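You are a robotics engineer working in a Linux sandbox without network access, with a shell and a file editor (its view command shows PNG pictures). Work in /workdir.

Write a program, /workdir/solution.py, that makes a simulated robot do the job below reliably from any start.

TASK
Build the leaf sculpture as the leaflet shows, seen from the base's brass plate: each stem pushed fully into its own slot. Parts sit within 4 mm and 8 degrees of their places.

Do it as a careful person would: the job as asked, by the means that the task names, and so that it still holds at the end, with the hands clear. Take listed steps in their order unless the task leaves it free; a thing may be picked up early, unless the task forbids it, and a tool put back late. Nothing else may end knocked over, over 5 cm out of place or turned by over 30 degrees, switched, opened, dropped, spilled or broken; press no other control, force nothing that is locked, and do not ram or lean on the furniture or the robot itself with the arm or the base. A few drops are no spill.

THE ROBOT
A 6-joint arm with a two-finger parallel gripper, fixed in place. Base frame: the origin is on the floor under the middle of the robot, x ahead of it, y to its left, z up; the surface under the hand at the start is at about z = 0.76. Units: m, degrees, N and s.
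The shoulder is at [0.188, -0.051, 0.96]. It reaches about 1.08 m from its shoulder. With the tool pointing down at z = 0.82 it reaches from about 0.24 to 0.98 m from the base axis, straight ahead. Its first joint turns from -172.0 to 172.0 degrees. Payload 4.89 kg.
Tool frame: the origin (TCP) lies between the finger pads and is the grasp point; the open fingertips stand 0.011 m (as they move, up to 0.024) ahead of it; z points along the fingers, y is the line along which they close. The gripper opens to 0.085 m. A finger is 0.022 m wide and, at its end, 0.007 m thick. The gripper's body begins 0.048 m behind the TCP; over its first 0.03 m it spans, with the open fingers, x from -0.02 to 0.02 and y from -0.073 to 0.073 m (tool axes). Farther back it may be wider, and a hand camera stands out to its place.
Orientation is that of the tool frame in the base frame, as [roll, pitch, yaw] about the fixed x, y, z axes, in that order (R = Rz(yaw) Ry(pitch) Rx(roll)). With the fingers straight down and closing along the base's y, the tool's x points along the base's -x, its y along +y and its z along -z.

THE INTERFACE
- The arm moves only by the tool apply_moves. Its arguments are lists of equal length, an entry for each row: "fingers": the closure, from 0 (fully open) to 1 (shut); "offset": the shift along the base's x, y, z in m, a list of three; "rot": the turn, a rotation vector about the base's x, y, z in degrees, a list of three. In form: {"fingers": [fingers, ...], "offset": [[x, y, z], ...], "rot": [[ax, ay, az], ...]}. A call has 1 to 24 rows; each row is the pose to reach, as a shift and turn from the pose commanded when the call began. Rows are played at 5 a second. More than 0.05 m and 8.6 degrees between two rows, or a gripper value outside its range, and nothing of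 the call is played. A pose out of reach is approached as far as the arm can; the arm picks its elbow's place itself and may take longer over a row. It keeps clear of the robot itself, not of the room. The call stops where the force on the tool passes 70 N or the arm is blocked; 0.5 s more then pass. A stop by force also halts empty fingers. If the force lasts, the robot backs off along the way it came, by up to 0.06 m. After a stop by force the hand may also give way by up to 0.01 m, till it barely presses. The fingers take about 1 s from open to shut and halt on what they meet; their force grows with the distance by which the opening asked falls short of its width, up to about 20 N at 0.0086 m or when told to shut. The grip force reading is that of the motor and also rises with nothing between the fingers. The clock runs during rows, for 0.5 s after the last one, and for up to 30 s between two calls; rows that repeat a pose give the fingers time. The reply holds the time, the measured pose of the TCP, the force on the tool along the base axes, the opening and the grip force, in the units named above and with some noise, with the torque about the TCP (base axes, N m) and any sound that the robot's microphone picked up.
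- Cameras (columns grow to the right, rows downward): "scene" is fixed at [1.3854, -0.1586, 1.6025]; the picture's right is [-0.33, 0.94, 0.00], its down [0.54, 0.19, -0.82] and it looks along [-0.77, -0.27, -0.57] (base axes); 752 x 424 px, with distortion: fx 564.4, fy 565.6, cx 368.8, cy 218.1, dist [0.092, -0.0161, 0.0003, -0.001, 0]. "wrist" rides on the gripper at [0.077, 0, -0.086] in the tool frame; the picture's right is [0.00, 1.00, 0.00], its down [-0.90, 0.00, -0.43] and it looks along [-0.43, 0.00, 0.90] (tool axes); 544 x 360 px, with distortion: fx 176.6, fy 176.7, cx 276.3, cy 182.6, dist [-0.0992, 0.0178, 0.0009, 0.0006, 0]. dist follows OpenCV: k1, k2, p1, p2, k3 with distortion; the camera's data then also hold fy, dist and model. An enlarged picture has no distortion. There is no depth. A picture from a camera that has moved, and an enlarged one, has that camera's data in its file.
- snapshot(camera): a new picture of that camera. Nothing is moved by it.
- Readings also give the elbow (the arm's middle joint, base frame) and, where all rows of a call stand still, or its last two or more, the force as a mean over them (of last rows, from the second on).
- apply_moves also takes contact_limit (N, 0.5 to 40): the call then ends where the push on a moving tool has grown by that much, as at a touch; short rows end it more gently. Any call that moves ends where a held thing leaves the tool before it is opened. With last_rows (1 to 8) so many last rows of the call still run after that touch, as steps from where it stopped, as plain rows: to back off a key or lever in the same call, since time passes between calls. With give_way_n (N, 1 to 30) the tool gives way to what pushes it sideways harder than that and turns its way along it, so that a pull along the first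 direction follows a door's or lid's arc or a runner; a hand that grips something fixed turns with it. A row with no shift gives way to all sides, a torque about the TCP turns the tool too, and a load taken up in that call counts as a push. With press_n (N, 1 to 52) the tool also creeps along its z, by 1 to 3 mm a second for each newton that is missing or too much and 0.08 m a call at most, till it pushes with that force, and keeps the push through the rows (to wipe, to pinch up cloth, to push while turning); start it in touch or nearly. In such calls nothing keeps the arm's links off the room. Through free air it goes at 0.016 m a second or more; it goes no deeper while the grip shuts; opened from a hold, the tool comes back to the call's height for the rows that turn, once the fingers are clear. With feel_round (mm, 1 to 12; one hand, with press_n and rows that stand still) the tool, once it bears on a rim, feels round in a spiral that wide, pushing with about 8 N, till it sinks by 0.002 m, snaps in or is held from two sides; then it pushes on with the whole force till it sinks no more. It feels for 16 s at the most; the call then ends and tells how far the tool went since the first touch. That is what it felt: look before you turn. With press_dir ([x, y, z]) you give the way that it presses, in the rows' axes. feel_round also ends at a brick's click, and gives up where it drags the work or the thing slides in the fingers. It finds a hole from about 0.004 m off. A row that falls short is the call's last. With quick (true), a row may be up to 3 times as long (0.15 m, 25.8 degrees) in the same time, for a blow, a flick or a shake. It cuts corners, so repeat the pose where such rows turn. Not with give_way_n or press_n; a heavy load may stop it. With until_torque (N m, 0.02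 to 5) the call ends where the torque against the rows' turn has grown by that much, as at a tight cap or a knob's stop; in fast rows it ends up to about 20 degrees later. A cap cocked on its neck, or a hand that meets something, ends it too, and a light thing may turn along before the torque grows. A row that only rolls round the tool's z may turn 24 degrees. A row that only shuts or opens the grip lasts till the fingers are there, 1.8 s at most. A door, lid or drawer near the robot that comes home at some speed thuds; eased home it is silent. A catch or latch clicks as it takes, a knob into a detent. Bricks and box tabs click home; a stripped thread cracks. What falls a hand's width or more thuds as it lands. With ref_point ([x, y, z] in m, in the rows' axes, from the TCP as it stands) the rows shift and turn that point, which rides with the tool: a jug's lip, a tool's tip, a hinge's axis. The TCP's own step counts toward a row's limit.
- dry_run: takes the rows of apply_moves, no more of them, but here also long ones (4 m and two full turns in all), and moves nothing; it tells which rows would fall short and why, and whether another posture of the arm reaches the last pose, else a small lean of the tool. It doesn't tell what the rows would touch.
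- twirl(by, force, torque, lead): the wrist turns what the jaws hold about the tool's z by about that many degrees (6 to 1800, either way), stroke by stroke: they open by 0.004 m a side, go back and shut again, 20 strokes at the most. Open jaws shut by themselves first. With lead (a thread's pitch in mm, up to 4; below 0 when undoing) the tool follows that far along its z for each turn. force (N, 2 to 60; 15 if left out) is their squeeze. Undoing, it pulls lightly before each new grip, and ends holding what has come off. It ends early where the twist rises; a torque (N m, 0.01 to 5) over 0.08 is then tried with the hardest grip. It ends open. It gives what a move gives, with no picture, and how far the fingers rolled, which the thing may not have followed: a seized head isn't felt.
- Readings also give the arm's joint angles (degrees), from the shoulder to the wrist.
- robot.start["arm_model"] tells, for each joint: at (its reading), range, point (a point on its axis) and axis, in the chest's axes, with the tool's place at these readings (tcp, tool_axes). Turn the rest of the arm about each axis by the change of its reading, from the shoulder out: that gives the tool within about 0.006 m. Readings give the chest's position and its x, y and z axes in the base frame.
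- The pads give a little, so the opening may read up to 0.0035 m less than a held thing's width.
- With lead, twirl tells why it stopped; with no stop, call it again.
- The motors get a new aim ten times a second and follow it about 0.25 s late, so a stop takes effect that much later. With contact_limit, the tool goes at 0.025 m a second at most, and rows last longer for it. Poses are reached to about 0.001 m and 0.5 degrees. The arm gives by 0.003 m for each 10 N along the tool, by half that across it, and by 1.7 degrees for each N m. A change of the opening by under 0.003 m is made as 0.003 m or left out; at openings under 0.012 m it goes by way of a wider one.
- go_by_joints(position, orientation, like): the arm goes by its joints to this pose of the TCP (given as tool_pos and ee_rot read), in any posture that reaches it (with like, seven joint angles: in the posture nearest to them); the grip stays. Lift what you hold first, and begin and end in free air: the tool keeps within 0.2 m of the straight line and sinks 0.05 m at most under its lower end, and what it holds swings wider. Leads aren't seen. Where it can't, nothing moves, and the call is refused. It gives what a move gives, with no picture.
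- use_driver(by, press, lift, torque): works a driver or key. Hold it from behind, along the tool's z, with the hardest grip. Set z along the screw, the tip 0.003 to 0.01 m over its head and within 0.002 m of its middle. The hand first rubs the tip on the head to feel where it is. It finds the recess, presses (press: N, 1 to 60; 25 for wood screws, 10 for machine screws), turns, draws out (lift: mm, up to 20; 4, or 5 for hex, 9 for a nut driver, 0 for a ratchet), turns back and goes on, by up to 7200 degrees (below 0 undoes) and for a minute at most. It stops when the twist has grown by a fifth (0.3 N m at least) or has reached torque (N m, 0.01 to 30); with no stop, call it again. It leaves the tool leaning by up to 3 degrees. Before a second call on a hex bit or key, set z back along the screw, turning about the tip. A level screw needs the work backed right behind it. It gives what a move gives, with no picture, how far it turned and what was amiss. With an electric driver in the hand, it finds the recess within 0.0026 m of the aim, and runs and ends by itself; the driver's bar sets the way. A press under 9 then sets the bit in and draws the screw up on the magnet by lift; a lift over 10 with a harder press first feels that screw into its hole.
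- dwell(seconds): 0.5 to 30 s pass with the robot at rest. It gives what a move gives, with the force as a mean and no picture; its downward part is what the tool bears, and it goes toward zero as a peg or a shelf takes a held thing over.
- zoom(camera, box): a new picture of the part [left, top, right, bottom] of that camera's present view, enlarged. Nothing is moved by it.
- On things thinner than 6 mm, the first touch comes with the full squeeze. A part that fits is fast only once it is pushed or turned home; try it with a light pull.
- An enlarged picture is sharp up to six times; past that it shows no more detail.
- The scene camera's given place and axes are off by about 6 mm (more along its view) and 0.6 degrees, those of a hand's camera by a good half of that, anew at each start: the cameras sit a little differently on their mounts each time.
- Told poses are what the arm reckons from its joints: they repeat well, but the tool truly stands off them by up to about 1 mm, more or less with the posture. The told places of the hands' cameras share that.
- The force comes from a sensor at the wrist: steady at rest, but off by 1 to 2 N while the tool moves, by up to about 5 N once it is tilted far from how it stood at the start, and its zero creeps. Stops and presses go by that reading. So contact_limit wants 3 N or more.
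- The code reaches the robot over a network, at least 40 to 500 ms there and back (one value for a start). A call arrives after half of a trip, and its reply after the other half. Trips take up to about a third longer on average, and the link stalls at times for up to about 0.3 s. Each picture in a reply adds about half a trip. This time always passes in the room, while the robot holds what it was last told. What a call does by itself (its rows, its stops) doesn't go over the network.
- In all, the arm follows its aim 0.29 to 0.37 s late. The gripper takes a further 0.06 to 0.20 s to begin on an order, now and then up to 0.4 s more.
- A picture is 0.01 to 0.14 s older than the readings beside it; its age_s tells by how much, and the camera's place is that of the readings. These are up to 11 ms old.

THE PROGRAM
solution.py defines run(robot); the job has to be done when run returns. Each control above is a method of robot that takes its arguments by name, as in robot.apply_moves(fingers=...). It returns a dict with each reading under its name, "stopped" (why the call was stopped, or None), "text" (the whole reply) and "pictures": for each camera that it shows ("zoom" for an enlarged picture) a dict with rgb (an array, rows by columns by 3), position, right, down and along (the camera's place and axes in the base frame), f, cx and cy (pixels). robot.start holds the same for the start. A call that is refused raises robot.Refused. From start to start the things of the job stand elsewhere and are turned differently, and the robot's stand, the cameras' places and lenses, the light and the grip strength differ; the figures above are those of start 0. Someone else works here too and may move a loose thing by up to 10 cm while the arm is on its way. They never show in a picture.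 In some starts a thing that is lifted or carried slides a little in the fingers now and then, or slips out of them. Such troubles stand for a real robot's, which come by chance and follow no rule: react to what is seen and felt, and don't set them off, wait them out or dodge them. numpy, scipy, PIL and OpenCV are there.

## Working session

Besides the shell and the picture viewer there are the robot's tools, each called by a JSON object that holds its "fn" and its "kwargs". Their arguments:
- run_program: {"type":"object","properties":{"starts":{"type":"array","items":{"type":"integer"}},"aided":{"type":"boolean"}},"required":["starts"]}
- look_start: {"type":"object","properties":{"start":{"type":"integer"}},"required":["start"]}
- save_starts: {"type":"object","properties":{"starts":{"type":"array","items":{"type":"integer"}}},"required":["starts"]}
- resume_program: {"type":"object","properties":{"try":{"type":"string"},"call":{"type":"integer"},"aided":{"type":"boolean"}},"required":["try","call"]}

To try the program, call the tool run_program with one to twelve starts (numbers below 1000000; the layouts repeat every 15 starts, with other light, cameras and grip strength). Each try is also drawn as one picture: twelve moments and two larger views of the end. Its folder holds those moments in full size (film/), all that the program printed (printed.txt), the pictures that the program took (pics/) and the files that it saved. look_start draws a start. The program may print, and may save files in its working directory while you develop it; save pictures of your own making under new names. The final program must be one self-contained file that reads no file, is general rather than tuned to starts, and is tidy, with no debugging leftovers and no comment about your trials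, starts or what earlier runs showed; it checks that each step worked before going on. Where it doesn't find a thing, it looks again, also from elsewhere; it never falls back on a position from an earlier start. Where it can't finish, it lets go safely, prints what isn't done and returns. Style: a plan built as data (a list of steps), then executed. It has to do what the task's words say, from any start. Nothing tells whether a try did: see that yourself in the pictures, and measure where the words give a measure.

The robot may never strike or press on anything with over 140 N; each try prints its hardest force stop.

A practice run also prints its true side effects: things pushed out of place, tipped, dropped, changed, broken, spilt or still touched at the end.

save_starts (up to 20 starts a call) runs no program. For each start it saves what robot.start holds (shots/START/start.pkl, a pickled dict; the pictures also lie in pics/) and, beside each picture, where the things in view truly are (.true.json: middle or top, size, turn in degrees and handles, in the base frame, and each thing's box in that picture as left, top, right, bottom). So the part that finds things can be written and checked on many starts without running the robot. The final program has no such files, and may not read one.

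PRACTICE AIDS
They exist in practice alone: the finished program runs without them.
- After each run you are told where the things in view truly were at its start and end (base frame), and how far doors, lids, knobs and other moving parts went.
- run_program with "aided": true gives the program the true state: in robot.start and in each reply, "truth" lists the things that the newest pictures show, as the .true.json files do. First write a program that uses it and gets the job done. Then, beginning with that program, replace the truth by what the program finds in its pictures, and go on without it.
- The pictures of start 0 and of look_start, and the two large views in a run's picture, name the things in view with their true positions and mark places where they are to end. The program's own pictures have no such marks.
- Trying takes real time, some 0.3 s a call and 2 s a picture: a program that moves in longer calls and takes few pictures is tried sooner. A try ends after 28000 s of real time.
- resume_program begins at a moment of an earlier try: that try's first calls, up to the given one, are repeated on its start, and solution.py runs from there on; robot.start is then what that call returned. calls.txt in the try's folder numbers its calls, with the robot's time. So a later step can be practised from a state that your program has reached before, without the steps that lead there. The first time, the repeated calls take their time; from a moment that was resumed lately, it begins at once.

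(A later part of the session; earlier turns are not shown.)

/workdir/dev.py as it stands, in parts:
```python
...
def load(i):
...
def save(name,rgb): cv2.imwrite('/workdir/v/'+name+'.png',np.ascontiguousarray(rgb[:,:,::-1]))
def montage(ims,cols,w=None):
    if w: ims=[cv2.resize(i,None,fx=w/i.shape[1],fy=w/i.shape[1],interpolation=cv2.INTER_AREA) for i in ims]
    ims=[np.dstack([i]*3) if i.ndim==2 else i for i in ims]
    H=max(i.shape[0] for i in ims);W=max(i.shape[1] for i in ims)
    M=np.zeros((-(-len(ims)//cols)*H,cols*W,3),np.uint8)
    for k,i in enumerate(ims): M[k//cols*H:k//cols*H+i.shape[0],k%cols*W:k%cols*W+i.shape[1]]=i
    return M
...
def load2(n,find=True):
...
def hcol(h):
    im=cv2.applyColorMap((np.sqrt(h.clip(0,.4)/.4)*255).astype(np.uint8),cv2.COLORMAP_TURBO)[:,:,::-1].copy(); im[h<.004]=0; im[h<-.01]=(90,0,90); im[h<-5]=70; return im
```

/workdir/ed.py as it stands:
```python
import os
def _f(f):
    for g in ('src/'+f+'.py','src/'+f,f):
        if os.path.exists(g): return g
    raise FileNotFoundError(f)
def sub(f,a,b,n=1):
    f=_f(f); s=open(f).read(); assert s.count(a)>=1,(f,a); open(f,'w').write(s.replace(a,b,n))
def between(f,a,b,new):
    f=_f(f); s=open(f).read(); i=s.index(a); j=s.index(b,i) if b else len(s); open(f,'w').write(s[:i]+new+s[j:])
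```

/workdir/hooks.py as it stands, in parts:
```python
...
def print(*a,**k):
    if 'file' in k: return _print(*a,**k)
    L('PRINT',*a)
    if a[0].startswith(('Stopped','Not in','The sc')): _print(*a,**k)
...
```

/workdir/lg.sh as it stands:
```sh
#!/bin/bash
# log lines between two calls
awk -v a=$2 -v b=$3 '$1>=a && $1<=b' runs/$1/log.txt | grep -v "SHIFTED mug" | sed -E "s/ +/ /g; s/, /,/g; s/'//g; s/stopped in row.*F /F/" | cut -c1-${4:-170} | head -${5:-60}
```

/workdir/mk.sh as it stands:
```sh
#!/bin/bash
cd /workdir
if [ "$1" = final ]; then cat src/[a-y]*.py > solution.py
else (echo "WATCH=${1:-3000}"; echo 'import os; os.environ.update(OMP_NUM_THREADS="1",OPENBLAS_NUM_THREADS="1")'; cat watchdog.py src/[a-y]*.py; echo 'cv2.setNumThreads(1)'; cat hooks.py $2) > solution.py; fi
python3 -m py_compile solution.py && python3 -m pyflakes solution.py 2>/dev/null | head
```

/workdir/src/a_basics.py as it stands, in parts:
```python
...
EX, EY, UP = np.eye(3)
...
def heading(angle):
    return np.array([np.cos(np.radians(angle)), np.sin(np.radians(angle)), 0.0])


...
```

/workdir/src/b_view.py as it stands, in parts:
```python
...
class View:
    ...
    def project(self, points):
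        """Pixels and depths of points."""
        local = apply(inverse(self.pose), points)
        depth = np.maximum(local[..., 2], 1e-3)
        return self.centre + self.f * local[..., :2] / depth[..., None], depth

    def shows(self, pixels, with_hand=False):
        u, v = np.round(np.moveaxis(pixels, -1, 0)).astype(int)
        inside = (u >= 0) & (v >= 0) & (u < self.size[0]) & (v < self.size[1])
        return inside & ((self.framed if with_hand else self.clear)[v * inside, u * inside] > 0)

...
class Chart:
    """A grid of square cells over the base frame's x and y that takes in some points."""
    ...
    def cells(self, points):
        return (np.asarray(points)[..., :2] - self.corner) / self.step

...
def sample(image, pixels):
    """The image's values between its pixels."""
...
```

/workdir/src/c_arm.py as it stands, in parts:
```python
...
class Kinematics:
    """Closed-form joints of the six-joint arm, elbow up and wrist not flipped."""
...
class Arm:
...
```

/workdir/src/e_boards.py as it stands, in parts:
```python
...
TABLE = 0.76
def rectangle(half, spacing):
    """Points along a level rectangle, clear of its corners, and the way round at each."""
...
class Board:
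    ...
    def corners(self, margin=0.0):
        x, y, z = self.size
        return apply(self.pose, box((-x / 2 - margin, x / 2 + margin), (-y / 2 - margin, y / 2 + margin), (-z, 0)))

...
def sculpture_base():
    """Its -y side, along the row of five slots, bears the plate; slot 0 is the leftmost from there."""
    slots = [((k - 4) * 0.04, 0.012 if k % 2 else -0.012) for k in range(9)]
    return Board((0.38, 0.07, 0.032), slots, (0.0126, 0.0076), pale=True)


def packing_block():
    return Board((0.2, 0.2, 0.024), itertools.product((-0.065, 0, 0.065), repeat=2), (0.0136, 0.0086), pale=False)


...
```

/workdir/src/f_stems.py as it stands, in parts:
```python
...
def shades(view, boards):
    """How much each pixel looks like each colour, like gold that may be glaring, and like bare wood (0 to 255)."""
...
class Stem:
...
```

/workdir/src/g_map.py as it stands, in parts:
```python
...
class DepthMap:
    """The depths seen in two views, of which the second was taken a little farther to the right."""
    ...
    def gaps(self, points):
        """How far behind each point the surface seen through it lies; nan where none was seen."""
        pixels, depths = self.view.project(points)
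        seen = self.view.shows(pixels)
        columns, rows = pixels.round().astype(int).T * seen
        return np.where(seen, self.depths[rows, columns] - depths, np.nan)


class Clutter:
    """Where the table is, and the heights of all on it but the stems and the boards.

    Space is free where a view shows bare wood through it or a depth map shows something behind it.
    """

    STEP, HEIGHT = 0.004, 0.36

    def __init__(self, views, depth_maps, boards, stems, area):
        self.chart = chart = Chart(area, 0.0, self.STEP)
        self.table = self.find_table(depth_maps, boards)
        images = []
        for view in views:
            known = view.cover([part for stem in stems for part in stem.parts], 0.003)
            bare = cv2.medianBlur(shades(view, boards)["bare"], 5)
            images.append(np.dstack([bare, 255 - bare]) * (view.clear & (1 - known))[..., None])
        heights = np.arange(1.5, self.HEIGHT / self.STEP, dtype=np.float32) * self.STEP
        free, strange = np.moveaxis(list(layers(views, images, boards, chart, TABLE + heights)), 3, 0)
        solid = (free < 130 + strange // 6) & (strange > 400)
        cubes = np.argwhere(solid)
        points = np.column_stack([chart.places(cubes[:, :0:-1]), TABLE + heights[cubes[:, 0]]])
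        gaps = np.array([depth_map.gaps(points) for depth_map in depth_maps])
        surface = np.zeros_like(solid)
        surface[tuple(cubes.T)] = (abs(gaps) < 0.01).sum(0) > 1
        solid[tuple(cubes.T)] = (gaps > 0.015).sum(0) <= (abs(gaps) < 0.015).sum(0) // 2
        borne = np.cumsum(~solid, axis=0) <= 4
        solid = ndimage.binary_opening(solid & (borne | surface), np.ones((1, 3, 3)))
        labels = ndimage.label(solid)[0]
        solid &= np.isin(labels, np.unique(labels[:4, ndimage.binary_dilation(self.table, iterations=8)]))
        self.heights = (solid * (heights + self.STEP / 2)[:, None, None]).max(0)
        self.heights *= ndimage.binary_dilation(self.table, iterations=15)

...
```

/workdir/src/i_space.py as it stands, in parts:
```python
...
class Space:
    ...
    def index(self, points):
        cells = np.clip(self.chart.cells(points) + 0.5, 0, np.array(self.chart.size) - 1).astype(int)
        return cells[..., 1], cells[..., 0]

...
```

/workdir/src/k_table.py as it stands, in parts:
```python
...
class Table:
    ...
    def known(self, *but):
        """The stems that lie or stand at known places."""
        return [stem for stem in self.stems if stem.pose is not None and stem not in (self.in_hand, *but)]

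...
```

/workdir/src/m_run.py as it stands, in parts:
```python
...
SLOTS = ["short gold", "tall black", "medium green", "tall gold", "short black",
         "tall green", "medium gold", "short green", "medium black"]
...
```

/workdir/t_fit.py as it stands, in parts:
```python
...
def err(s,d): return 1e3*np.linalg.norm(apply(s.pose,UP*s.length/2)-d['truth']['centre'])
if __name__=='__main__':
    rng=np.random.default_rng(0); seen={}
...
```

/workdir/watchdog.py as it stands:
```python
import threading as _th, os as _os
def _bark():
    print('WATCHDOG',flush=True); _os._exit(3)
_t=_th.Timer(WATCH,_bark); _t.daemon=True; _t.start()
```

View /workdir/runs/023_start60/film.png

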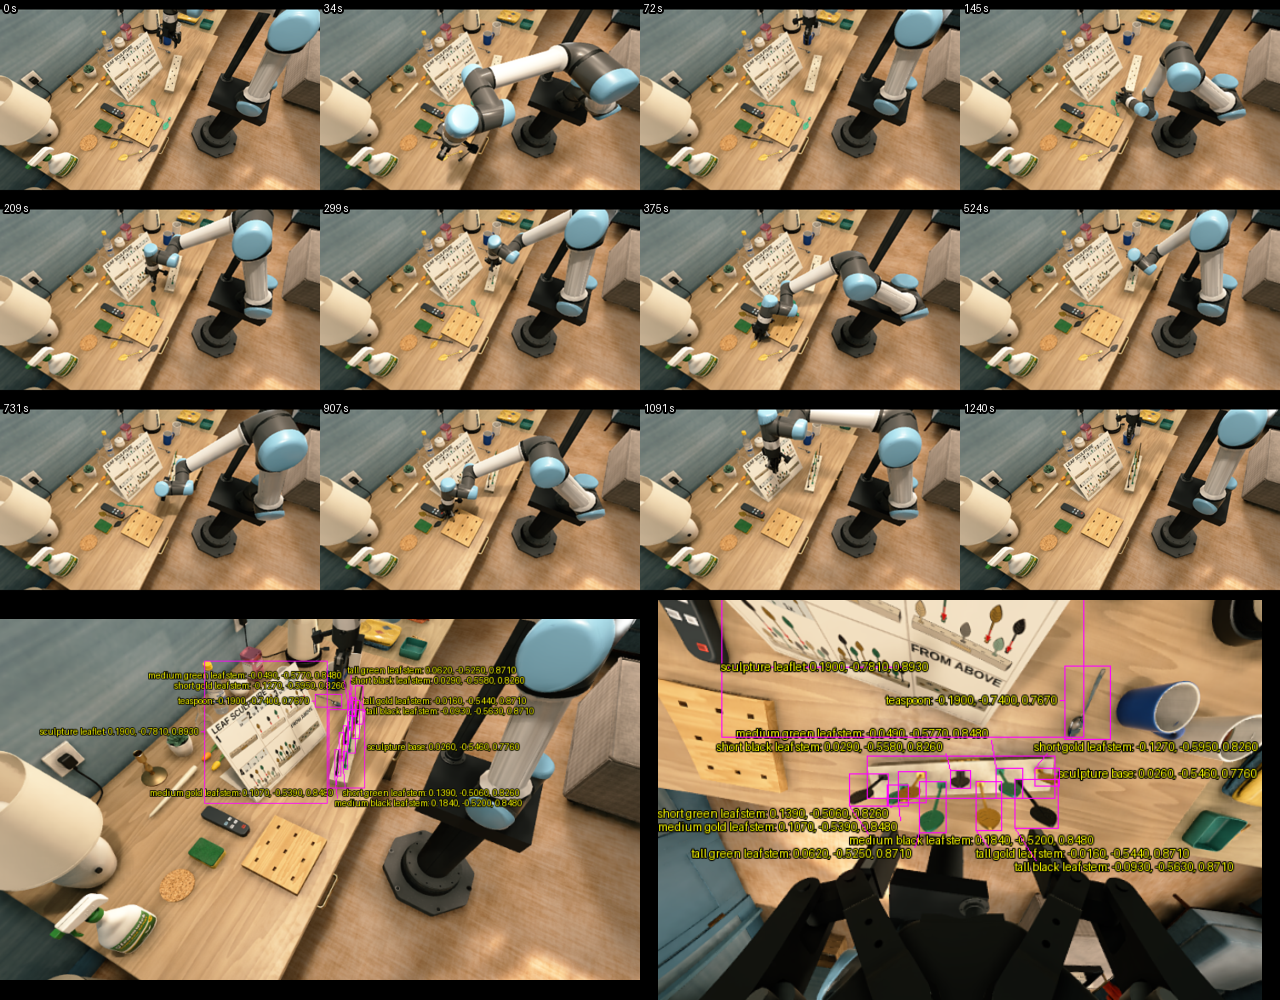

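```bash
cd /workdir; ./mk.sh final; cp solution.py best_final_1.py; ./mk.sh 3000; cat > ev2.sh <<'E'
#!/bin/bash
# troubles only
for r in "$@"; do echo "== $r moves $(grep -c MOVE runs/$r/log.txt) rim $(grep -E 'feel True' runs/$r/log.txt | awk '{gsub(/[][,]/,""); if ($10>1.5 && $10<4.5 && $13>20) n++} END{print n+0}')"
grep -v "SHIFTED mug" runs/$r/log.txt | grep -E "NO MOVE|PRINT|SEARCH|SURVEY|SHOW|SHIFTED|NONE|False q|reach|sound|thud|END|Trace|Error" | sed -E "s/ +/ /g; s/, /,/g; s/'//g; s/ foot.*err/ err/" | grep -v "^ *[0-9] .*SURVEY" | cut -c1-${W:-130} | head -${N:-25}; done
E
chmod +x ev2.sh; ./ev2.sh 023_start60 023_start61 023_start69 023_start73
```

```text
== 023_start60 moves 22 rim 4
 98 72.2 tall gold NONE 
 233 332.8 SHIFTED tall gold leaf stem [11.0,0.0,-9.0] yaw 90.0 8.0 since 232
 233 332.8 PRINT tall black stem: the stem slipped out of the fingers
 233 332.8 SEARCH [0.407,-0.632,0.839]
 250 352.9 tall gold NONE 
 353 530.2 SHOW
 462 710.0 fit medium black held False q0.49/0.63 n64 views [0.4,0.0] err[-0.6,-0.3,0.1] tilt 0/0
 496 771.0 PRINT tall green stem: held so,the stem cant be put into its hole
 615 983.6 NO MOVE [tall gold]
 615 983.6 SURVEY
 720 1115.3 SHIFTED sculpture leaflet [-8.0,-1.0,0.0] yaw 171.0 170.0 since 709
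 768 1200.6 SEARCH [0.026,-0.545,0.792]
 787 1239.8 PRINT The sculpture is built.
 787 1239.8 END cpu 229 rss 584
== 023_start61 moves 21 rim 2
 105 114.2 PRINT short gold stem: stopped in row 5: the held thing left the tool; the commanded pose is now the measured one
 105 114.2 SEARCH [0.566,-0.404,0.826]
 225 300.1 SHIFTED tall gold leaf stem [-3.0,-2.0,0.0] yaw 35.0 37.0 since 224
 371 536.2 PRINT medium black stem: the stem slipped out of the fingers
 371 536.2 SEARCH [0.77,-0.507,0.825]
 526 782.6 heard: thud
 526 782.6 PRINT tall gold stem: the stem slipped out of the fingers
 526 782.6 SEARCH [0.402,-0.477,0.849]
 639 938.0 SEARCH [0.206,-0.491,0.792]
 659 982.6 PRINT The sculpture is built.
 659 982.6 END cpu 151 rss 585
== 023_start69 moves 18 rim 12
 147 189.6 SHIFTED short black leaf stem [1.0,0.0,0.0] yaw 108.0 115.0 since 146
 396 610.2 SHOW
 454 680.8 PRINT medium gold stem: the stem would not go into its hole
 472 701.1 SHOW
 660 1003.5 SEARCH [0.171,-0.523,0.792]
 681 1056.0 PRINT The sculpture is built.
 681 1056.0 END cpu 159 rss 556
== 023_start73 moves 20 rim 3
 297 459.1 PRINT medium gold stem: stopped in row 5: the held thing left the tool; the commanded pose is now the measured one
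 297 459.1 SEARCH [0.602,-0.623,0.814]
 380 618.9 PRINT medium black stem: held so,the stem cant be put into its hole
 513 870.4 SHIFTED tall gold leaf stem [0.0,1.0,0.0] yaw -37.0 -54.0 since 512
 531 906.8 SHIFTED tall gold leaf stem [1.0,1.0,0.0] yaw -30.0 -50.0 since 530
 612 1033.0 SEARCH [0.184,-0.474,0.792]
 632 1085.7 PRINT The sculpture is built.
 632 1085.7 END cpu 162 rss 609
```

```bash
cd /workdir && ./lg.sh 023_start60 696 735 150 40; echo; ./lg.sh 023_start69 372 490 165 200 | grep -E "MOVE|fit|feel|SHOW|reg" | cut -c1-150 | head -48
```

```text
 708 1058.8 reg 0.85 moved [-0.2,-0.4] views [[-0.2,0.2,0.2],[0.0,-0.0,0.3]] err[-0.2,0.6] yaw 13.6/14.0
 708 1058.8 reg 0.99 moved [-0.1,-0.4] views [[-0.0,0.1,-0.0],[-0.0,0.1,0.1]] err[-0.6,0.6] yaw -0.0/-180.0
 708 1058.8 base err[-0.2,0.6] yaw 13.6/14.0 block err[-0.6,0.6] yaw -0.0/-180.0 cpu 25 rss 584
 708 1058.8 short gold err[0.6,0.4,-0.9] tilt 1/0 HOME
 708 1058.8 short green err[0.4,0.6,-1.2] tilt 0/0 HOME
 708 1058.8 short black err[-0.2,0.6,-1.2] tilt 1/0 HOME
 708 1058.8 medium gold err[-0.2,1.0,0.7] tilt 1/0 HOME
 708 1058.8 medium green err[0.5,0.3,0.0] tilt 1/0 HOME
 708 1058.8 medium black err[-0.4,0.6,-0.7] tilt 0/0 HOME
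 708 1058.8 tall gold err[-1.1,0.9,-0.6] tilt 91/92 
 708 1058.8 tall green err[0.2,0.6,0.1] tilt 0/0 HOME
 708 1058.8 tall black err[0.1,0.3,-0.7] tilt 0/0 HOME
 708 1058.8 MOVE tall gold (flange,0.009,0,0,-1) G m 0.0008 -> lay [0.213,-0.609,0.767] cpu 5.5
 713 1098.2 fit tall gold rest True q0.64/0.64 n1 views [0.57,0.71] foot [0.0,1.3,-0.1] rot [-0.0,0.0,-5.3] err[-0.9,1.0,0.8] tilt 91/92
 715 1104.2 feel False short of far [0.3,-0.6,-0.0] low z 7.8 F [-0.3,0.1,1.6]
 716 1105.9 grip 0.0 -> 0.0041 17.8
 719 1107.7 fit tall gold held True q0.69/0.69 n2 views [0.64,0.73] foot [0.4,1.1,0.2] rot [1.9,-0.2,1.0] err[-0.1,1.0,1.7] tilt 93/93
 720 1115.3 SHIFTED sculpture leaflet [-8.0,-1.0,0.0] yaw 171.0 170.0 since 709
 723 1125.0 stop F[-0.1,-0.3,0.7] w 0.0041
 723 1125.0 feel True short of far [-0.2,0.1,5.2] low z 10.4 F [-0.1,-0.3,0.7]
 725 1127.6 grip 0.011 -> 0.0109 0.0
 728 1129.5 fit tall gold rest True q0.88/0.88 n1 views [0.91,0.83] foot [-0.6,-0.3,0.1] rot [-0.1,0.7,0.2] err[-0.4,0.9,-0.7] tilt 91/92
 728 1129.5 MOVE tall gold (shank,5,0,55,1) G m 0.0008 -> SLOT [-0.016,-0.543,0.776] cpu 8.9
 732 1149.0 fit tall gold rest True q0.81/0.81 n1 views [0.69,0.81] foot [-0.2,1.3,0.4] rot [1.1,-0.2,0.8] err[0.1,0.7,-1.2] tilt 93/92
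 734 1154.5 stop F[1.2,-2.1,0.6] w 0.0139
 734 1154.5 feel True short of far [0.2,0.5,1.7] low z -1.1 F [1.2,-2.1,0.6]

 372 569.8 feel False short of far [0.0,-0.6,-0.1] low z 34.6 F [-0.7,-0.5,-0.2]
 377 573.4 fit medium gold held True q0.77/0.79 n2 views [0.31,0.83] foot [-0.6,-0.3,-0.4] rot [0.4,0.3,-0.2] err[-0.8,0.3,-0.8] tilt 1/1
 382 585.8 reg 0.88 moved [0.2,0.6] views [[0.0,-0.0,0.0],[-0.1,-0.1,0.2]] err[-0.7,0.8] yaw -162.6/-163.0
 382 585.8 fit medium gold held True q0.50/0.54 n64 views [0.21,0.55] foot [0.6,-0.3,0.4] rot [0.4,-0.4,0.8] err[0.9,0.8,-0.4] tilt 1/1
 386 590.9 reg 0.87 moved [0.3,0.2] views [[-0.0,0.1,0.1],[-0.1,-0.1,0.2]] err[-0.4,1.0] yaw -162.6/-163.0
 386 590.9 fit medium gold held True q0.54/0.54 n64 views [0.25,0.55] foot [0.3,-0.2,-0.0] rot [0.6,0.2,1.5] err[0.1,0.1,0.1] tilt 1/1
 388 598.0 feel True short of far [0.1,0.6,2.8] low z 59.0 F [-0.5,-0.7,0.2]
 393 600.6 reg 0.85 moved [0.3,0.1] views [[-0.1,0.1,0.1],[0.0,-0.1,0.0]] err[-0.1,1.1] yaw -162.6/-163.0
 393 600.6 fit medium gold held True q0.53/0.53 n64 views [0.25,0.54] foot [0.1,-0.2,-0.4] rot [0.7,0.3,1.4] err[0.3,-0.1,-0.3] tilt 0/1
 395 608.9 feel True short of far [0.3,-0.8,1.5] low z 57.9 F [-0.9,-1.5,0.3]
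 396 610.2 SHOW
 401 617.1 fit medium gold held True q0.81/0.81 n2 views [0.21,0.92] foot [0.5,-0.6,1.0] rot [0.4,0.9,-1.6] err[0.7,0.6,0.8] tilt 1/1
 405 624.3 reg 0.89 moved [-0.2,-0.0] views [[-0.0,0.1,-0.0],[0.0,-0.1,0.0]] err[-0.3,1.1] yaw -162.5/-163.0
 405 624.3 fit medium gold held True q0.57/0.57 n2 views [0.28,0.57] foot [0.1,0.3,-0.2] rot [0.2,-0.7,2.4] err[0.2,0.5,0.0] tilt 1/0
 409 627.2 reg 0.88 moved [0.2,0.1] views [[-0.0,0.1,0.0],[-0.0,-0.1,0.1]] err[-0.1,1.2] yaw -162.5/-163.0
 409 627.2 fit medium gold held True q0.56/0.56 n2 views [0.27,0.56] foot [-0.1,0.3,-0.6] rot [0.2,-0.8,2.8] err[0.3,0.3,0.4] tilt 0/1
 411 632.1 feel True short of far [-0.1,0.4,3.1] low z 58.9 F [-0.6,-1.2,0.7]
 416 634.7 reg 0.85 moved [-0.1,-0.1] views [[0.0,0.2,-0.0],[0.0,-0.1,0.1]] err[-0.2,1.1] yaw -162.5/-163.0
 416 634.7 fit medium gold held True q0.58/0.58 n2 views [0.3,0.54] foot [-0.1,0.4,-0.5] rot [0.3,-0.7,2.7] err[-0.3,0.2,-0.0] tilt 0/1
 418 639.5 feel True short of far [0.7,0.7,3.5] low z 59.2 F [-0.9,-1.3,0.2]
 423 642.1 reg 0.88 moved [0.1,-0.0] views [[-0.1,0.1,0.1],[0.0,-0.1,0.1]] err[-0.1,1.0] yaw -162.5/-163.0
 423 642.1 fit medium gold held True q0.56/0.56 n2 views [0.27,0.56] foot [-0.3,0.4,-0.7] rot [0.2,-0.6,2.5] err[0.5,0.3,-0.4] tilt 0/1
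 425 647.1 feel True short of far [0.5,-0.1,3.1] low z 58.9 F [-0.7,-1.1,0.3]
 430 649.7 reg 0.88 moved [0.1,0.1] views [[-0.1,0.1,0.1],[0.0,-0.1,0.0]] err[-0.0,1.2] yaw -162.6/-163.0
 430 649.7 fit medium gold held True q0.56/0.56 n2 views [0.27,0.56] foot [-0.3,0.4,-0.8] rot [0.3,-0.7,3.5] err[-0.1,0.2,-0.2] tilt 0/1
 432 654.8 feel True short of far [-0.0,-0.2,3.0] low z 58.9 F [-0.6,-1.1,0.4]
 437 657.4 reg 0.88 moved [0.1,0.1] views [[-0.0,0.1,0.1],[0.0,-0.1,-0.0]] err[0.1,1.2] yaw -162.6/-163.0
 437 657.4 fit medium gold held True q0.55/0.55 n2 views [0.27,0.56] foot [-0.4,0.6,-0.8] rot [0.4,-0.7,2.9] err[0.9,0.6,-0.2] tilt 0/1
 439 662.2 feel True short of far [-0.0,0.1,3.0] low z 59.0 F [-1.1,-1.1,0.0]
 444 664.8 reg 0.89 moved [-0.1,-0.0] views [[-0.0,0.1,0.1],[0.0,-0.0,-0.0]] err[-0.0,1.2] yaw -162.5/-163.0
 444 664.8 fit medium gold held True q0.52/0.52 n64 views [0.23,0.56] foot [-0.3,0.5,-0.8] rot [0.3,-0.8,3.2] err[0.7,0.5,0.0] tilt 0/1
 446 672.1 feel True short of far [0.1,0.4,3.0] low z 58.8 F [-1.1,-1.4,0.0]
 451 674.7 reg 0.89 moved [-0.1,-0.1] views [[0.0,0.1,0.0],[0.0,-0.1,-0.0]] err[-0.1,1.1] yaw -162.6/-163.0
 451 674.7 fit medium gold held True q0.56/0.56 n2 views [0.26,0.58] foot [-0.3,0.6,-0.6] rot [0.4,-0.7,3.4] err[-0.1,0.7,-0.2] tilt 0/1
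 453 679.5 feel True short of far [-0.4,0.1,3.2] low z 58.9 F [-0.4,-1.4,0.1]
 458 684.1 reg 0.87 moved [-0.1,-0.1] views [[0.0,0.2,-0.1],[-0.0,-0.1,0.1]] err[-0.3,1.0] yaw -162.6/-163.0
 458 684.1 fit medium gold held True q0.56/0.56 n2 views [0.26,0.6] foot [-0.3,0.6,-0.7] rot [0.3,-0.5,4.2] err[0.8,0.9,0.3] tilt 0/1
 462 687.0 reg 0.87 moved [0.1,0.0] views [[-0.0,0.2,0.0],[0.0,-0.2,0.1]] err[-0.2,1.0] yaw -162.5/-163.0
 462 687.0 fit medium gold held True q0.56/0.56 n2 views [0.26,0.58] foot [-0.3,0.6,-0.5] rot [0.4,-0.6,2.6] err[-0.0,0.7,0.7] tilt 0/1
 464 692.0 feel True short of far [-0.0,0.5,3.2] low z 58.9 F [-0.9,-1.1,0.1]
 469 694.6 reg 0.88 moved [0.0,0.0] views [[-0.0,0.1,0.0],[0.0,-0.1,0.1]] err[-0.1,1.1] yaw -162.5/-163.0
 469 694.6 fit medium gold held True q0.55/0.55 n2 views [0.26,0.56] foot [-0.1,0.4,-0.5] rot [0.3,-0.7,2.5] err[-0.0,0.3,-0.2] tilt 0/1
 471 699.7 feel True short of far [-0.6,-0.6,1.2] low z 56.9 F [-0.5,-0.9,-0.8]
 472 701.1 SHOW
 477 708.0 fit medium gold held True q0.82/0.82 n2 views [0.22,0.92] foot [0.0,-0.5,0.1] rot [-0.1,-0.1,-0.3] err[0.4,0.9,1.0] tilt 1/1
 482 716.4 reg 0.89 moved [-0.0,-0.0] views [[-0.0,0.1,0.0],[0.0,-0.1,0.0]] err[-0.2,1.1] yaw -162.6/-163.0
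 482 716.4 fit medium gold held True q0.53/0.53 n64 views [0.26,0.5] foot [0.0,0.6,-0.4] rot [0.3,-0.7,1.7] err[0.1,0.6,-0.3] tilt 1/0
 486 722.1 reg 0.87 moved [-0.0,0.0] views [[-0.0,0.1,0.1],[0.0,-0.1,-0.0]] err[-0.2,1.1] yaw -162.6/-163.0
```

```bash
cd /workdir && cat mj.py; python3 mj.py 1100 1 69:409 69:444 ; cp v/a.png v/b.png; cat > t_st2.py <<'E'
exec(open('dev.py').read())
def state(f):
    s=pickle.load(open(f,'rb')); t=Table.__new__(Table); t.arm=Arm.__new__(Arm); K=t.arm.kinematics=Kinematics.__new__(Kinematics); K.__dict__.update(s['K']); t.arm.reading=s['reading']
    c=t.clutter=Clutter.__new__(Clutter); c.__dict__.update(s['clutter']); c.chart=Chart.__new__(Chart); c.chart.__dict__.update(s['clutter']['chart'])
    t.boards=t.base,t.block=sculpture_base(),packing_block(); t.base.pose,t.block.pose=s['boards']; t.in_hand=None; t.stems=[]
    for n,p,fl in s['stems']:
        st=Stem(*n.split(),t.boards,p); st.slot=SLOTS.index(n); st.failed=fl; t.stems.append(st)
    return t
def mapof(t,sc=2):
    c=t.clutter; im=hcol(c.heights); im[(c.heights<.004)&c.table]=(70,70,70); im=cv2.resize(im,None,fx=sc,fy=sc,interpolation=cv2.INTER_NEAREST)
    P=lambda p:((c.chart.cells(p)+.5)*sc).astype(np.int32)
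    for b in t.boards: cv2.polylines(im,[cv2.convexHull(P(b.corners()))],True,(255,255,255))
    for s in t.known():
        for p in s.parts: cv2.fillConvexPoly(im,cv2.convexHull(P(p)),dict(gold=(255,220,0),green=(0,255,60),black=(255,0,255))[s.colour])
    return np.ascontiguousarray(im[::-1])
if __name__=='__main__':
    save('a',montage([mapof(state(f)) for a in sys.argv[1:] for f in sorted(glob.glob(f'runs/{a}/s0*_survey.pkl'))],2))
E
python3 t_st2.py 023_start60
```

```text
import sys,cv2,numpy as np,glob
# mj.py width cols run:call ...
w=int(sys.argv[1]); cols=int(sys.argv[2]); ims=[]
for a in sys.argv[3:]:
    r,c=a.split(':'); d=sorted(glob.glob(f'/workdir/runs/*start{r}'))[-1] if '_' not in r else '/workdir/runs/'+r
    for f in sorted(glob.glob(f'{d}/d{int(c):04d}_*.jpg')):
        i=cv2.imread(f); s=min(w/i.shape[1],w*.36/i.shape[0]); i=cv2.resize(i,None,fx=s,fy=s,interpolation=cv2.INTER_AREA); cv2.putText(i,a,(3,16),0,.6,(0,255,255),2); ims.append(i)
H=max(i.shape[0] for i in ims);W=max(i.shape[1] for i in ims)
M=np.zeros((-(-len(ims)//cols)*H,cols*W,3),np.uint8)
for k,i in enumerate(ims): M[k//cols*H:k//cols*H+i.shape[0],k%cols*W:k%cols*W+i.shape[1]]=i
cv2.imwrite('/workdir/v/a.png',M)
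```

View /workdir/v/b.png

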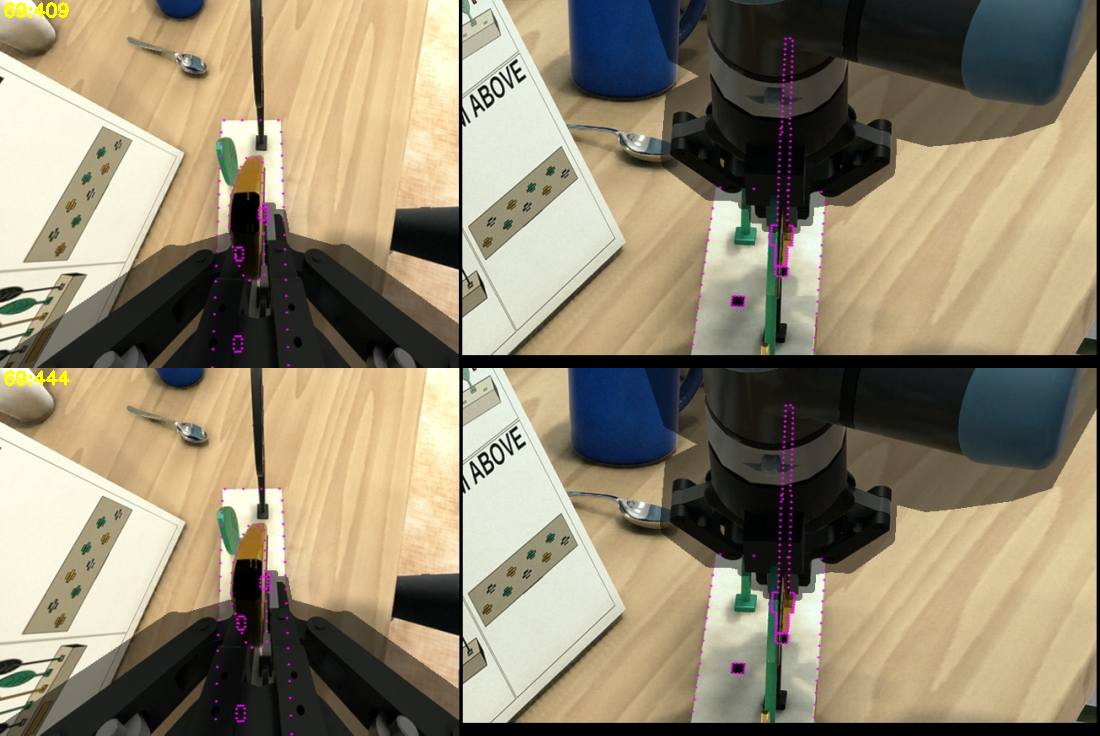

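View /workdir/v/a.png

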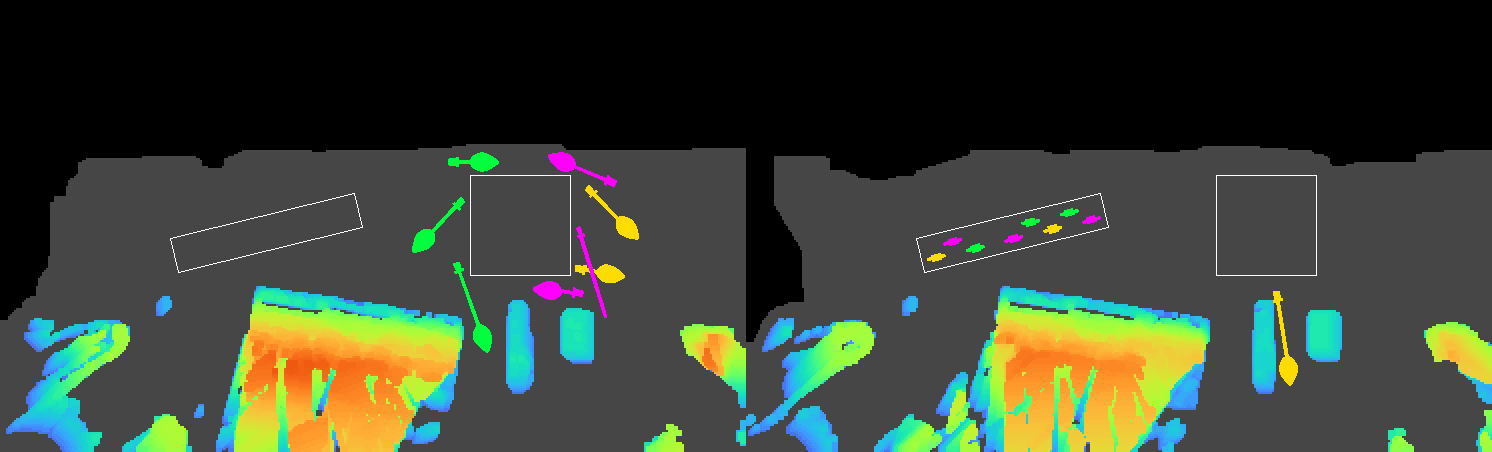

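```bash
cd /workdir && export OMP_NUM_THREADS=1 OPENBLAS_NUM_THREADS=1 && python3 - <<'E'
import json,glob
for n in range(15):
    T={}
    for f in glob.glob(f'shots/{n}/pics/*.true.json')+glob.glob(f'shots/{n}/*.true.json'):
        d=json.load(open(f)); d=d if isinstance(d,list) else d.get('things',d)
        for t in d: T[t['name']]=t
    t=T.get('sculpture leaflet'); print(n,t and {k:t[k] for k in t if k in('centre','size','yaw','foot_top_z')})
print([ (k,v.get('size')) for k,v in T.items()])
E
cat > t_leaf.py <<'E'
exec(open('t_st2.py').read().split("if __name__")[0])
import json
def truth(n):
    T={}
    for f in glob.glob(f'shots/{n%15}/pics/*.true.json'):
        d=json.load(open(f)); d=d if isinstance(d,list) else d.get('things',d)
        for t in d: T[t['name']]=t
    return T
def prof(c,n):
    t=truth(n).get('sculpture leaflet')
    if not t: return ''
    u,v=heading(t['yaw']),heading(t['yaw']+90); P=np.array(t['centre'])+np.arange(-.22,.221,.02)[:,None,None]*u+np.arange(-.03,.031,.004)[:,None]*v
    Q=np.array(t['centre'])+np.arange(-.17,.171,.02)[:,None,None]*u+np.arange(-.14,.001,.02)[:,None]*v
    S=lambda P:sample(c.heights,c.chart.cells(P))
    return ' '.join('%2d'%(100*h) for h in S(P).max(1))+' | '+' '.join('%2d'%(100*h) for h in np.median(S(Q),0))
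if __name__=='__main__':
  for f in sorted(glob.glob('runs/02[13]*/s0*_survey.pkl')):
    print(f[5:22],prof(state(f).clutter,int(f.split('start')[1].split('/')[0])))
E
python3 t_leaf.py
```

```text
0 {'centre': [0.198, -0.78, 0.893], 'size': [0.42, 0.193, 0.265], 'yaw': 171.0, 'foot_top_z': [0.76, 1.025]}
1 {'centre': [0.278, -0.739, 0.893], 'size': [0.42, 0.193, 0.265], 'yaw': -178.0, 'foot_top_z': [0.76, 1.025]}
2 None
3 None
4 None
5 None
6 None
7 None
8 None
9 {'centre': [0.25, -0.765, 0.893], 'size': [0.42, 0.193, 0.265], 'yaw': 177.0, 'foot_top_z': [0.76, 1.025]}
10 {'centre': [0.326, -0.683, 0.893], 'size': [0.42, 0.193, 0.265], 'yaw': -179.0, 'foot_top_z': [0.76, 1.025]}
11 {'centre': [0.2, -0.705, 0.893], 'size': [0.42, 0.193, 0.265], 'yaw': 180.0, 'foot_top_z': [0.76, 1.025]}
12 {'centre': [0.297, -0.803, 0.893], 'size': [0.42, 0.193, 0.265], 'yaw': -180.0, 'foot_top_z': [0.76, 1.025]}
13 None
14 None
[('sculpture base', [0.38, 0.07, 0.032]), ('short gold leaf stem', [0.036, 0.013, 0.099]), ('short green leaf stem', [0.036, 0.013, 0.099]), ('short black leaf stem', [0.036, 0.013, 0.099]), ('medium gold leaf stem', [0.036, 0.013, 0.144]), ('medium green leaf stem', [0.036, 0.013, 0.144]), ('medium black leaf stem', [0.036, 0.013, 0.144]), ('tall gold leaf stem', [0.036, 0.013, 0.189]), ('tall green leaf stem', [0.036, 0.013, 0.189]), ('tall black leaf stem', [0.036, 0.013, 0.189]), ('leaf packing block', [0.2, 0.2, 0.024])]
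021_start60/s0095 22 22 21 19 22 22 22 23 23 24 24 25 25 23 26 22 23 22 24 24 24 24  3 |  0  0  1  5  9 13 16 19
021_start61/s0094  1 15 15 16 16 17 23 23 23 23 24 23 23 23 23 23 23 23 23 20 23 23 13 |  0  0  0  5  9 12 16 19
021_start69/s0094  0 14 15 15 15 15 23 23 22 24 22 22 23 23 23 24 23 23 19 20 20 23  0 |  0  0  0  5  9 12 14 19
021_start73/s0094 
023_start60/s0098  0 19 20 20 19 20 22 22 23 23 24 24 24 23 25 24 24 22 21 24 22 20  4 |  0  0  0  4  9 12 16 19
023_start60/s0708  0 16 16 15 16 15 16 21 21 22 22 21 22 22 22 22 23 23 23 20 22 20  6 |  0  0  0  4  9 12 15 19
023_start61/s0097  0 14 15 15 15 19 22 22 23 23 23 23 23 23 23 23 23 23 23 19 20 23 13 |  0  0  0  5  8 12 16 18
023_start69/s0097  0 15 16 16 15 15 15 16 22 23 23 23 23 23 24 24 24 24 24 20 20 22  0 |  0  0  0  5  9 12 14 19
023_start73/s0098 
```

```bash
cd /workdir && export OMP_NUM_THREADS=1 OPENBLAS_NUM_THREADS=1 && cat > t_leaf2.py <<'E'
exec(open('t_leaf.py').read().split("if __name__=='__main__':\n  for f")[0])
n=int(sys.argv[1]); d=load2(n); B=d['B']; st=[s for s in d['stems'] if s.pose is not None]
t=truth(n)['sculpture leaflet']; u,v=heading(t['yaw']),heading(t['yaw']+90); c0=np.array(t['centre'])*[1,1,0]
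D=[DepthMap(*p) for p in d['pairs']]
xs=np.arange(-.26,.261,.004); zs=np.arange(.36,0,-.004)
# plane just behind the front face
P=c0+xs[None,:,None]*u+(TABLE+zs)[:,None,None]*UP+(-.0965+.005+zs*(.0965/.265))[:,None,None]*v
F=P.reshape(-1,3); fr=np.zeros(len(F)); sg=np.zeros(len(F)); ims=[]
for w in d['views']:
    px=w.project(F)[0]; ok=w.shows(px); bare=sample(cv2.medianBlur(shades(w,B)['bare'],5),px)*1.; fr+=bare*ok; sg+=(255-bare)*ok
g=np.array([m.gaps(F) for m in D]); R=lambda a,m:cv2.resize(np.clip(a.reshape(P.shape[:2])*255/m,0,255).astype(np.uint8),None,fx=3,fy=3,interpolation=0)
ims=[R(fr,1000),R(sg,1000),R(((fr<130+sg//6)&(sg>400))*1.,1),R((abs(g)<.01).sum(0),4),R((g>.015).sum(0),4),R(((g>.015).sum(0)<=(abs(g)<.015).sum(0)//2)*1.,1)]
for i,nm in zip(ims,'free strange solid surface behind kept'.split()):
    cv2.rectangle(i,(int(.05/.004*3),int(.095/.004*3)),(int(.47/.004*3),270),128); cv2.putText(i,nm,(3,14),0,.5,160,2)
save('a',montage(ims,3))
E
python3 t_leaf2.py 45
```

```text
(no output)
```

View /workdir/v/a.png

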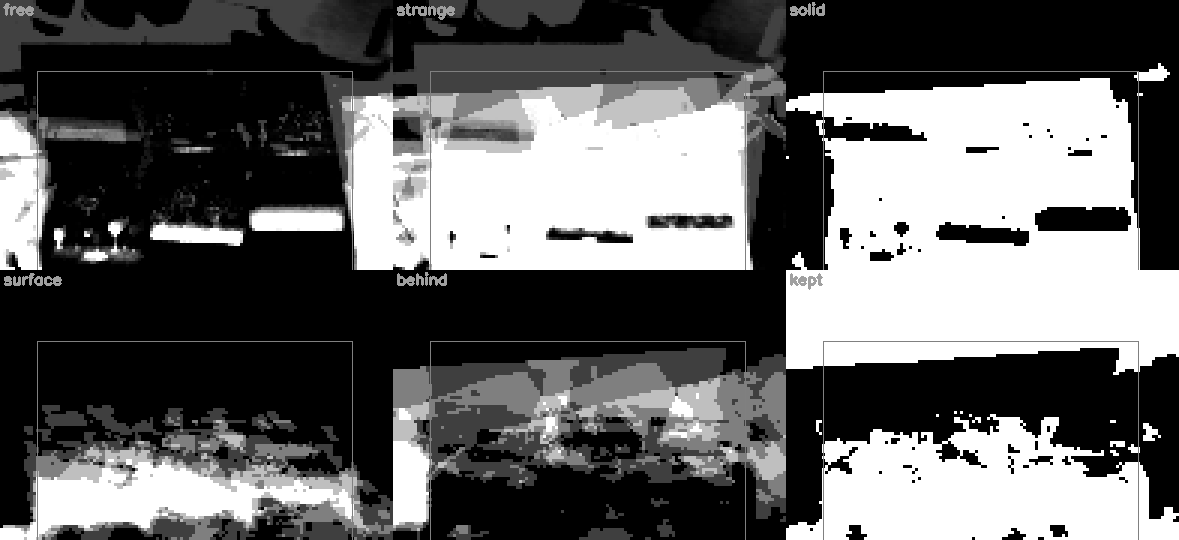

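```bash
cd /workdir && export OMP_NUM_THREADS=1 OPENBLAS_NUM_THREADS=1 && sed -i 's/np.arange(-.03,.031,.004)/np.arange(-.03,.071,.004)/; s/np.arange(-.14,.001,.02)/np.arange(-.1,.101,.02)/' t_leaf.py && python3 t_leaf.py && sed -i 's/zs\*(.0965\/.265)/zs*.56/' t_leaf2.py && python3 t_leaf2.py 45
```

```text
021_start60/s0095 22 22 21 19 22 22 22 23 23 24 24 25 25 25 26 24 24 23 24 24 24 26  9 |  1  5  9 13 16 19 22 23 21 22 21
021_start61/s0094  1 15 15 16 16 17 23 23 23 23 24 23 23 23 23 23 23 23 23 22 23 23 15 |  0  5  9 12 16 19 23 22 22 21 20
021_start69/s0094  1 14 15 15 15 15 23 23 22 24 22 22 23 23 23 24 23 23 19 20 22 24  6 |  0  5  9 12 14 19 21 18 10  8  6
021_start73/s0094 
023_start60/s0098  0 19 20 20 19 20 22 22 23 23 24 24 24 24 25 25 25 26 21 24 24 20  7 |  0  4  9 12 16 19 22 23 22 21 21
023_start60/s0708  0 16 16 15 16 15 16 21 21 22 22 21 22 22 22 22 23 23 23 22 22 20  9 |  0  4  9 12 15 19 22 21 20 19 18
023_start61/s0097  0 14 15 15 15 22 22 23 23 23 23 23 23 23 23 23 23 23 23 20 22 23 16 |  0  5  8 12 16 18 22 22 22 21 20
023_start69/s0097  0 15 16 16 15 15 15 16 22 23 23 23 23 23 24 24 24 24 24 23 23 23  5 |  0  5  9 12 14 19 23 23 16 11  7
023_start73/s0098 
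```

View /workdir/v/a.png

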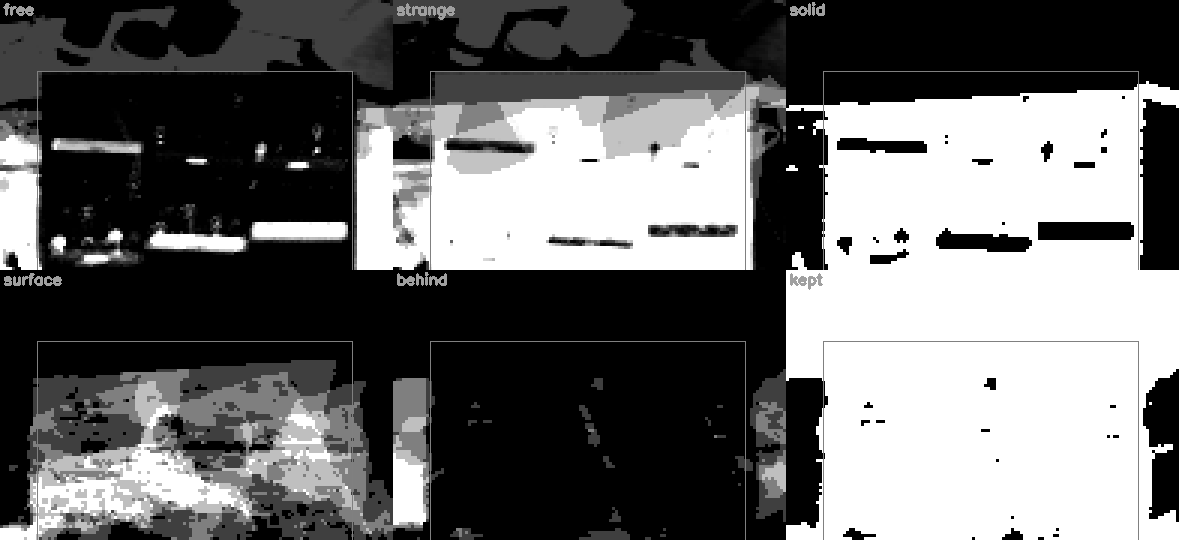

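```bash
cd /workdir && export OMP_NUM_THREADS=1 OPENBLAS_NUM_THREADS=1 && cat > e2.py <<'E'
from ed import *
sub('g_map','''    Space is free where a view shows bare wood through it or a depth map shows something behind it.
    """

    STEP, HEIGHT = 0.004, 0.36
''','''    Space is free where a view shows bare wood through it or a depth map shows something behind it.
    The views cut off the tops of tall things, so these are all taken to be at least of a full height.
    """

    STEP, HEIGHT, TALL, FULL_HEIGHT = 0.004, 0.36, 0.13, 0.28
''')
sub('g_map','''        borne = np.cumsum''','''        aloft = ndimage.binary_opening(solid[heights > self.TALL].sum(0) > 3, np.ones((3, 3)))
        borne = np.cumsum''')
sub('g_map','''        self.heights *= ndimage''','''        tall = ndimage.binary_propagation(aloft & (self.heights > self.TALL), mask=aloft)
        self.heights = np.maximum(self.heights, np.float32(self.FULL_HEIGHT) * tall)
        self.heights *= ndimage''')
E
python3 e2.py; cat > t_map2.py <<'E'
exec(open('t_leaf.py').read().split("if __name__=='__main__':\n  for f")[0])
ims=[]
for n in map(int,sys.argv[1:]):
    d=load2(n); B=d['B']; st=[s for s in d['stems'] if s.pose is not None]
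    c=Clutter(d['views'],[DepthMap(*p) for p in d['pairs']],B,st,np.vstack([d['base'].corners(.28),d['block'].corners(.35)]))
    t=Table.__new__(Table); t.clutter=c; t.boards=B; t.stems=st; t.in_hand=None; ims.append(mapof(t)[100:]); print(n,prof(c,n))
save('a',montage(ims,2))
E
python3 t_map2.py 45 49 50 56
```

```text
45  0 28 28 28 28 28 28 28 28 28 28 28 28 28 28 28 28 28 28 28 28 28 28 |  0  5  9 22 28 28 28 28 28 28 28
49 
50 
56 28 28 28 28 28 28 28 28 28 28 28 28 28 28 28 28 28 28 28 28 28 28 28 |  1  5  8 12 28 28 28 28 28 28 28
```

View /workdir/v/a.png

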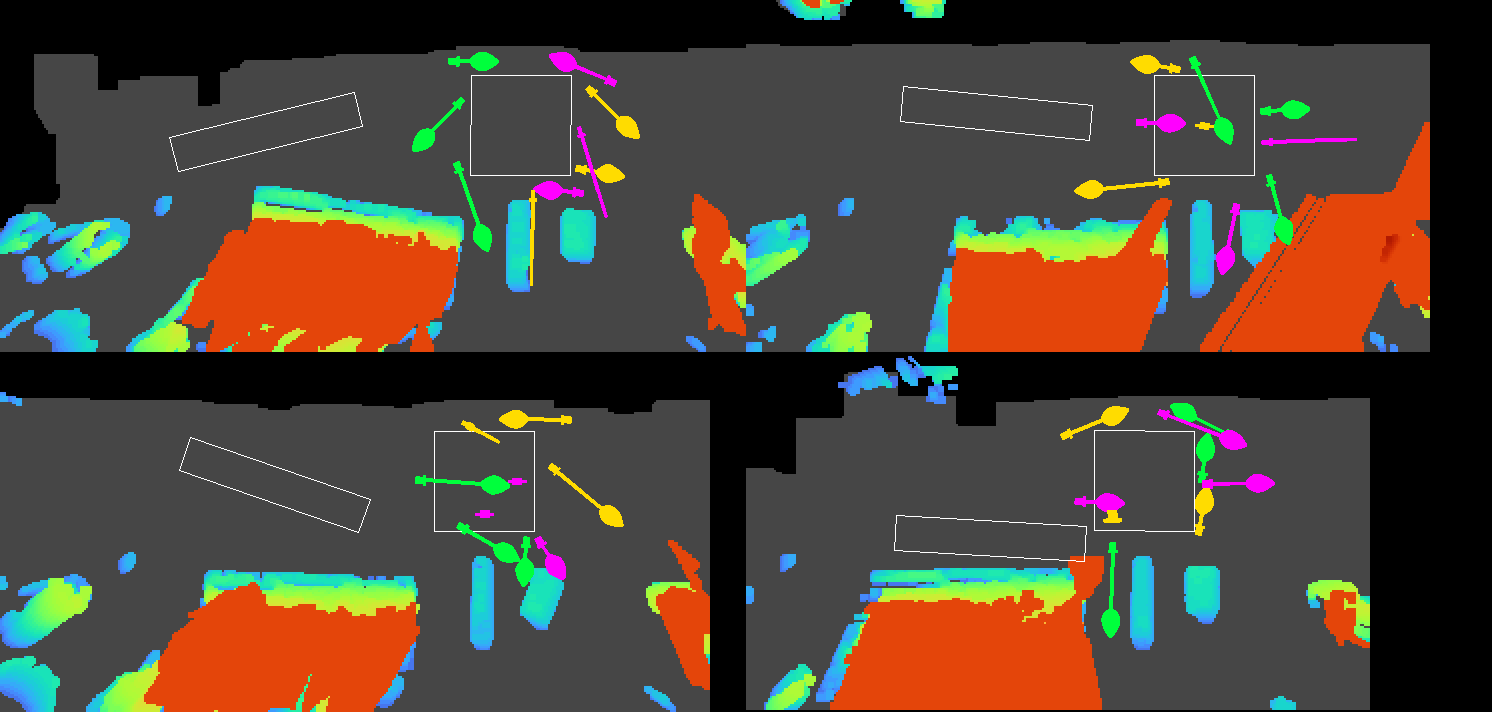

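```bash
cd /workdir && export OMP_NUM_THREADS=1 OPENBLAS_NUM_THREADS=1 && cat > e2.py <<'E'
from ed import *
sub('g_map','''        aloft = ndimage.binary_opening(solid[heights > self.TALL].sum(0) > 3, np.ones((3, 3)))
''','''        aloft = solid[heights > self.TALL].sum(0) > 3
''')
sub('g_map','''        tall = ndimage.binary_propagation(aloft & (self.heights > self.TALL), mask=aloft)
        self.heights = np.maximum(self.heights, np.float32(self.FULL_HEIGHT) * tall)
''','''        tall = ndimage.binary_propagation(self.heights > self.TALL, mask=aloft & (self.heights > 0.06))
        tall = cv2.morphologyEx(np.float32(self.FULL_HEIGHT) * tall, cv2.MORPH_CLOSE, np.ones((9, 9)))
        self.heights = np.maximum(self.heights, tall)
''')
E
python3 e2.py; python3 t_map2.py 45 49 50 56
```

```text
45  0 28 28 28 28 28 28 28 28 28 28 28 28 28 28 28 28 28 28 28 28 28  0 |  0  5  9 28 28 28 28 28 28 28 28
49 
50 
56  0 28 28 28 28 28 28 28 28 28 28 28 28 28 28 28 28 28 28 28 28 28 28 |  1  5  8 19 28 28 28 28 28 28 28
```

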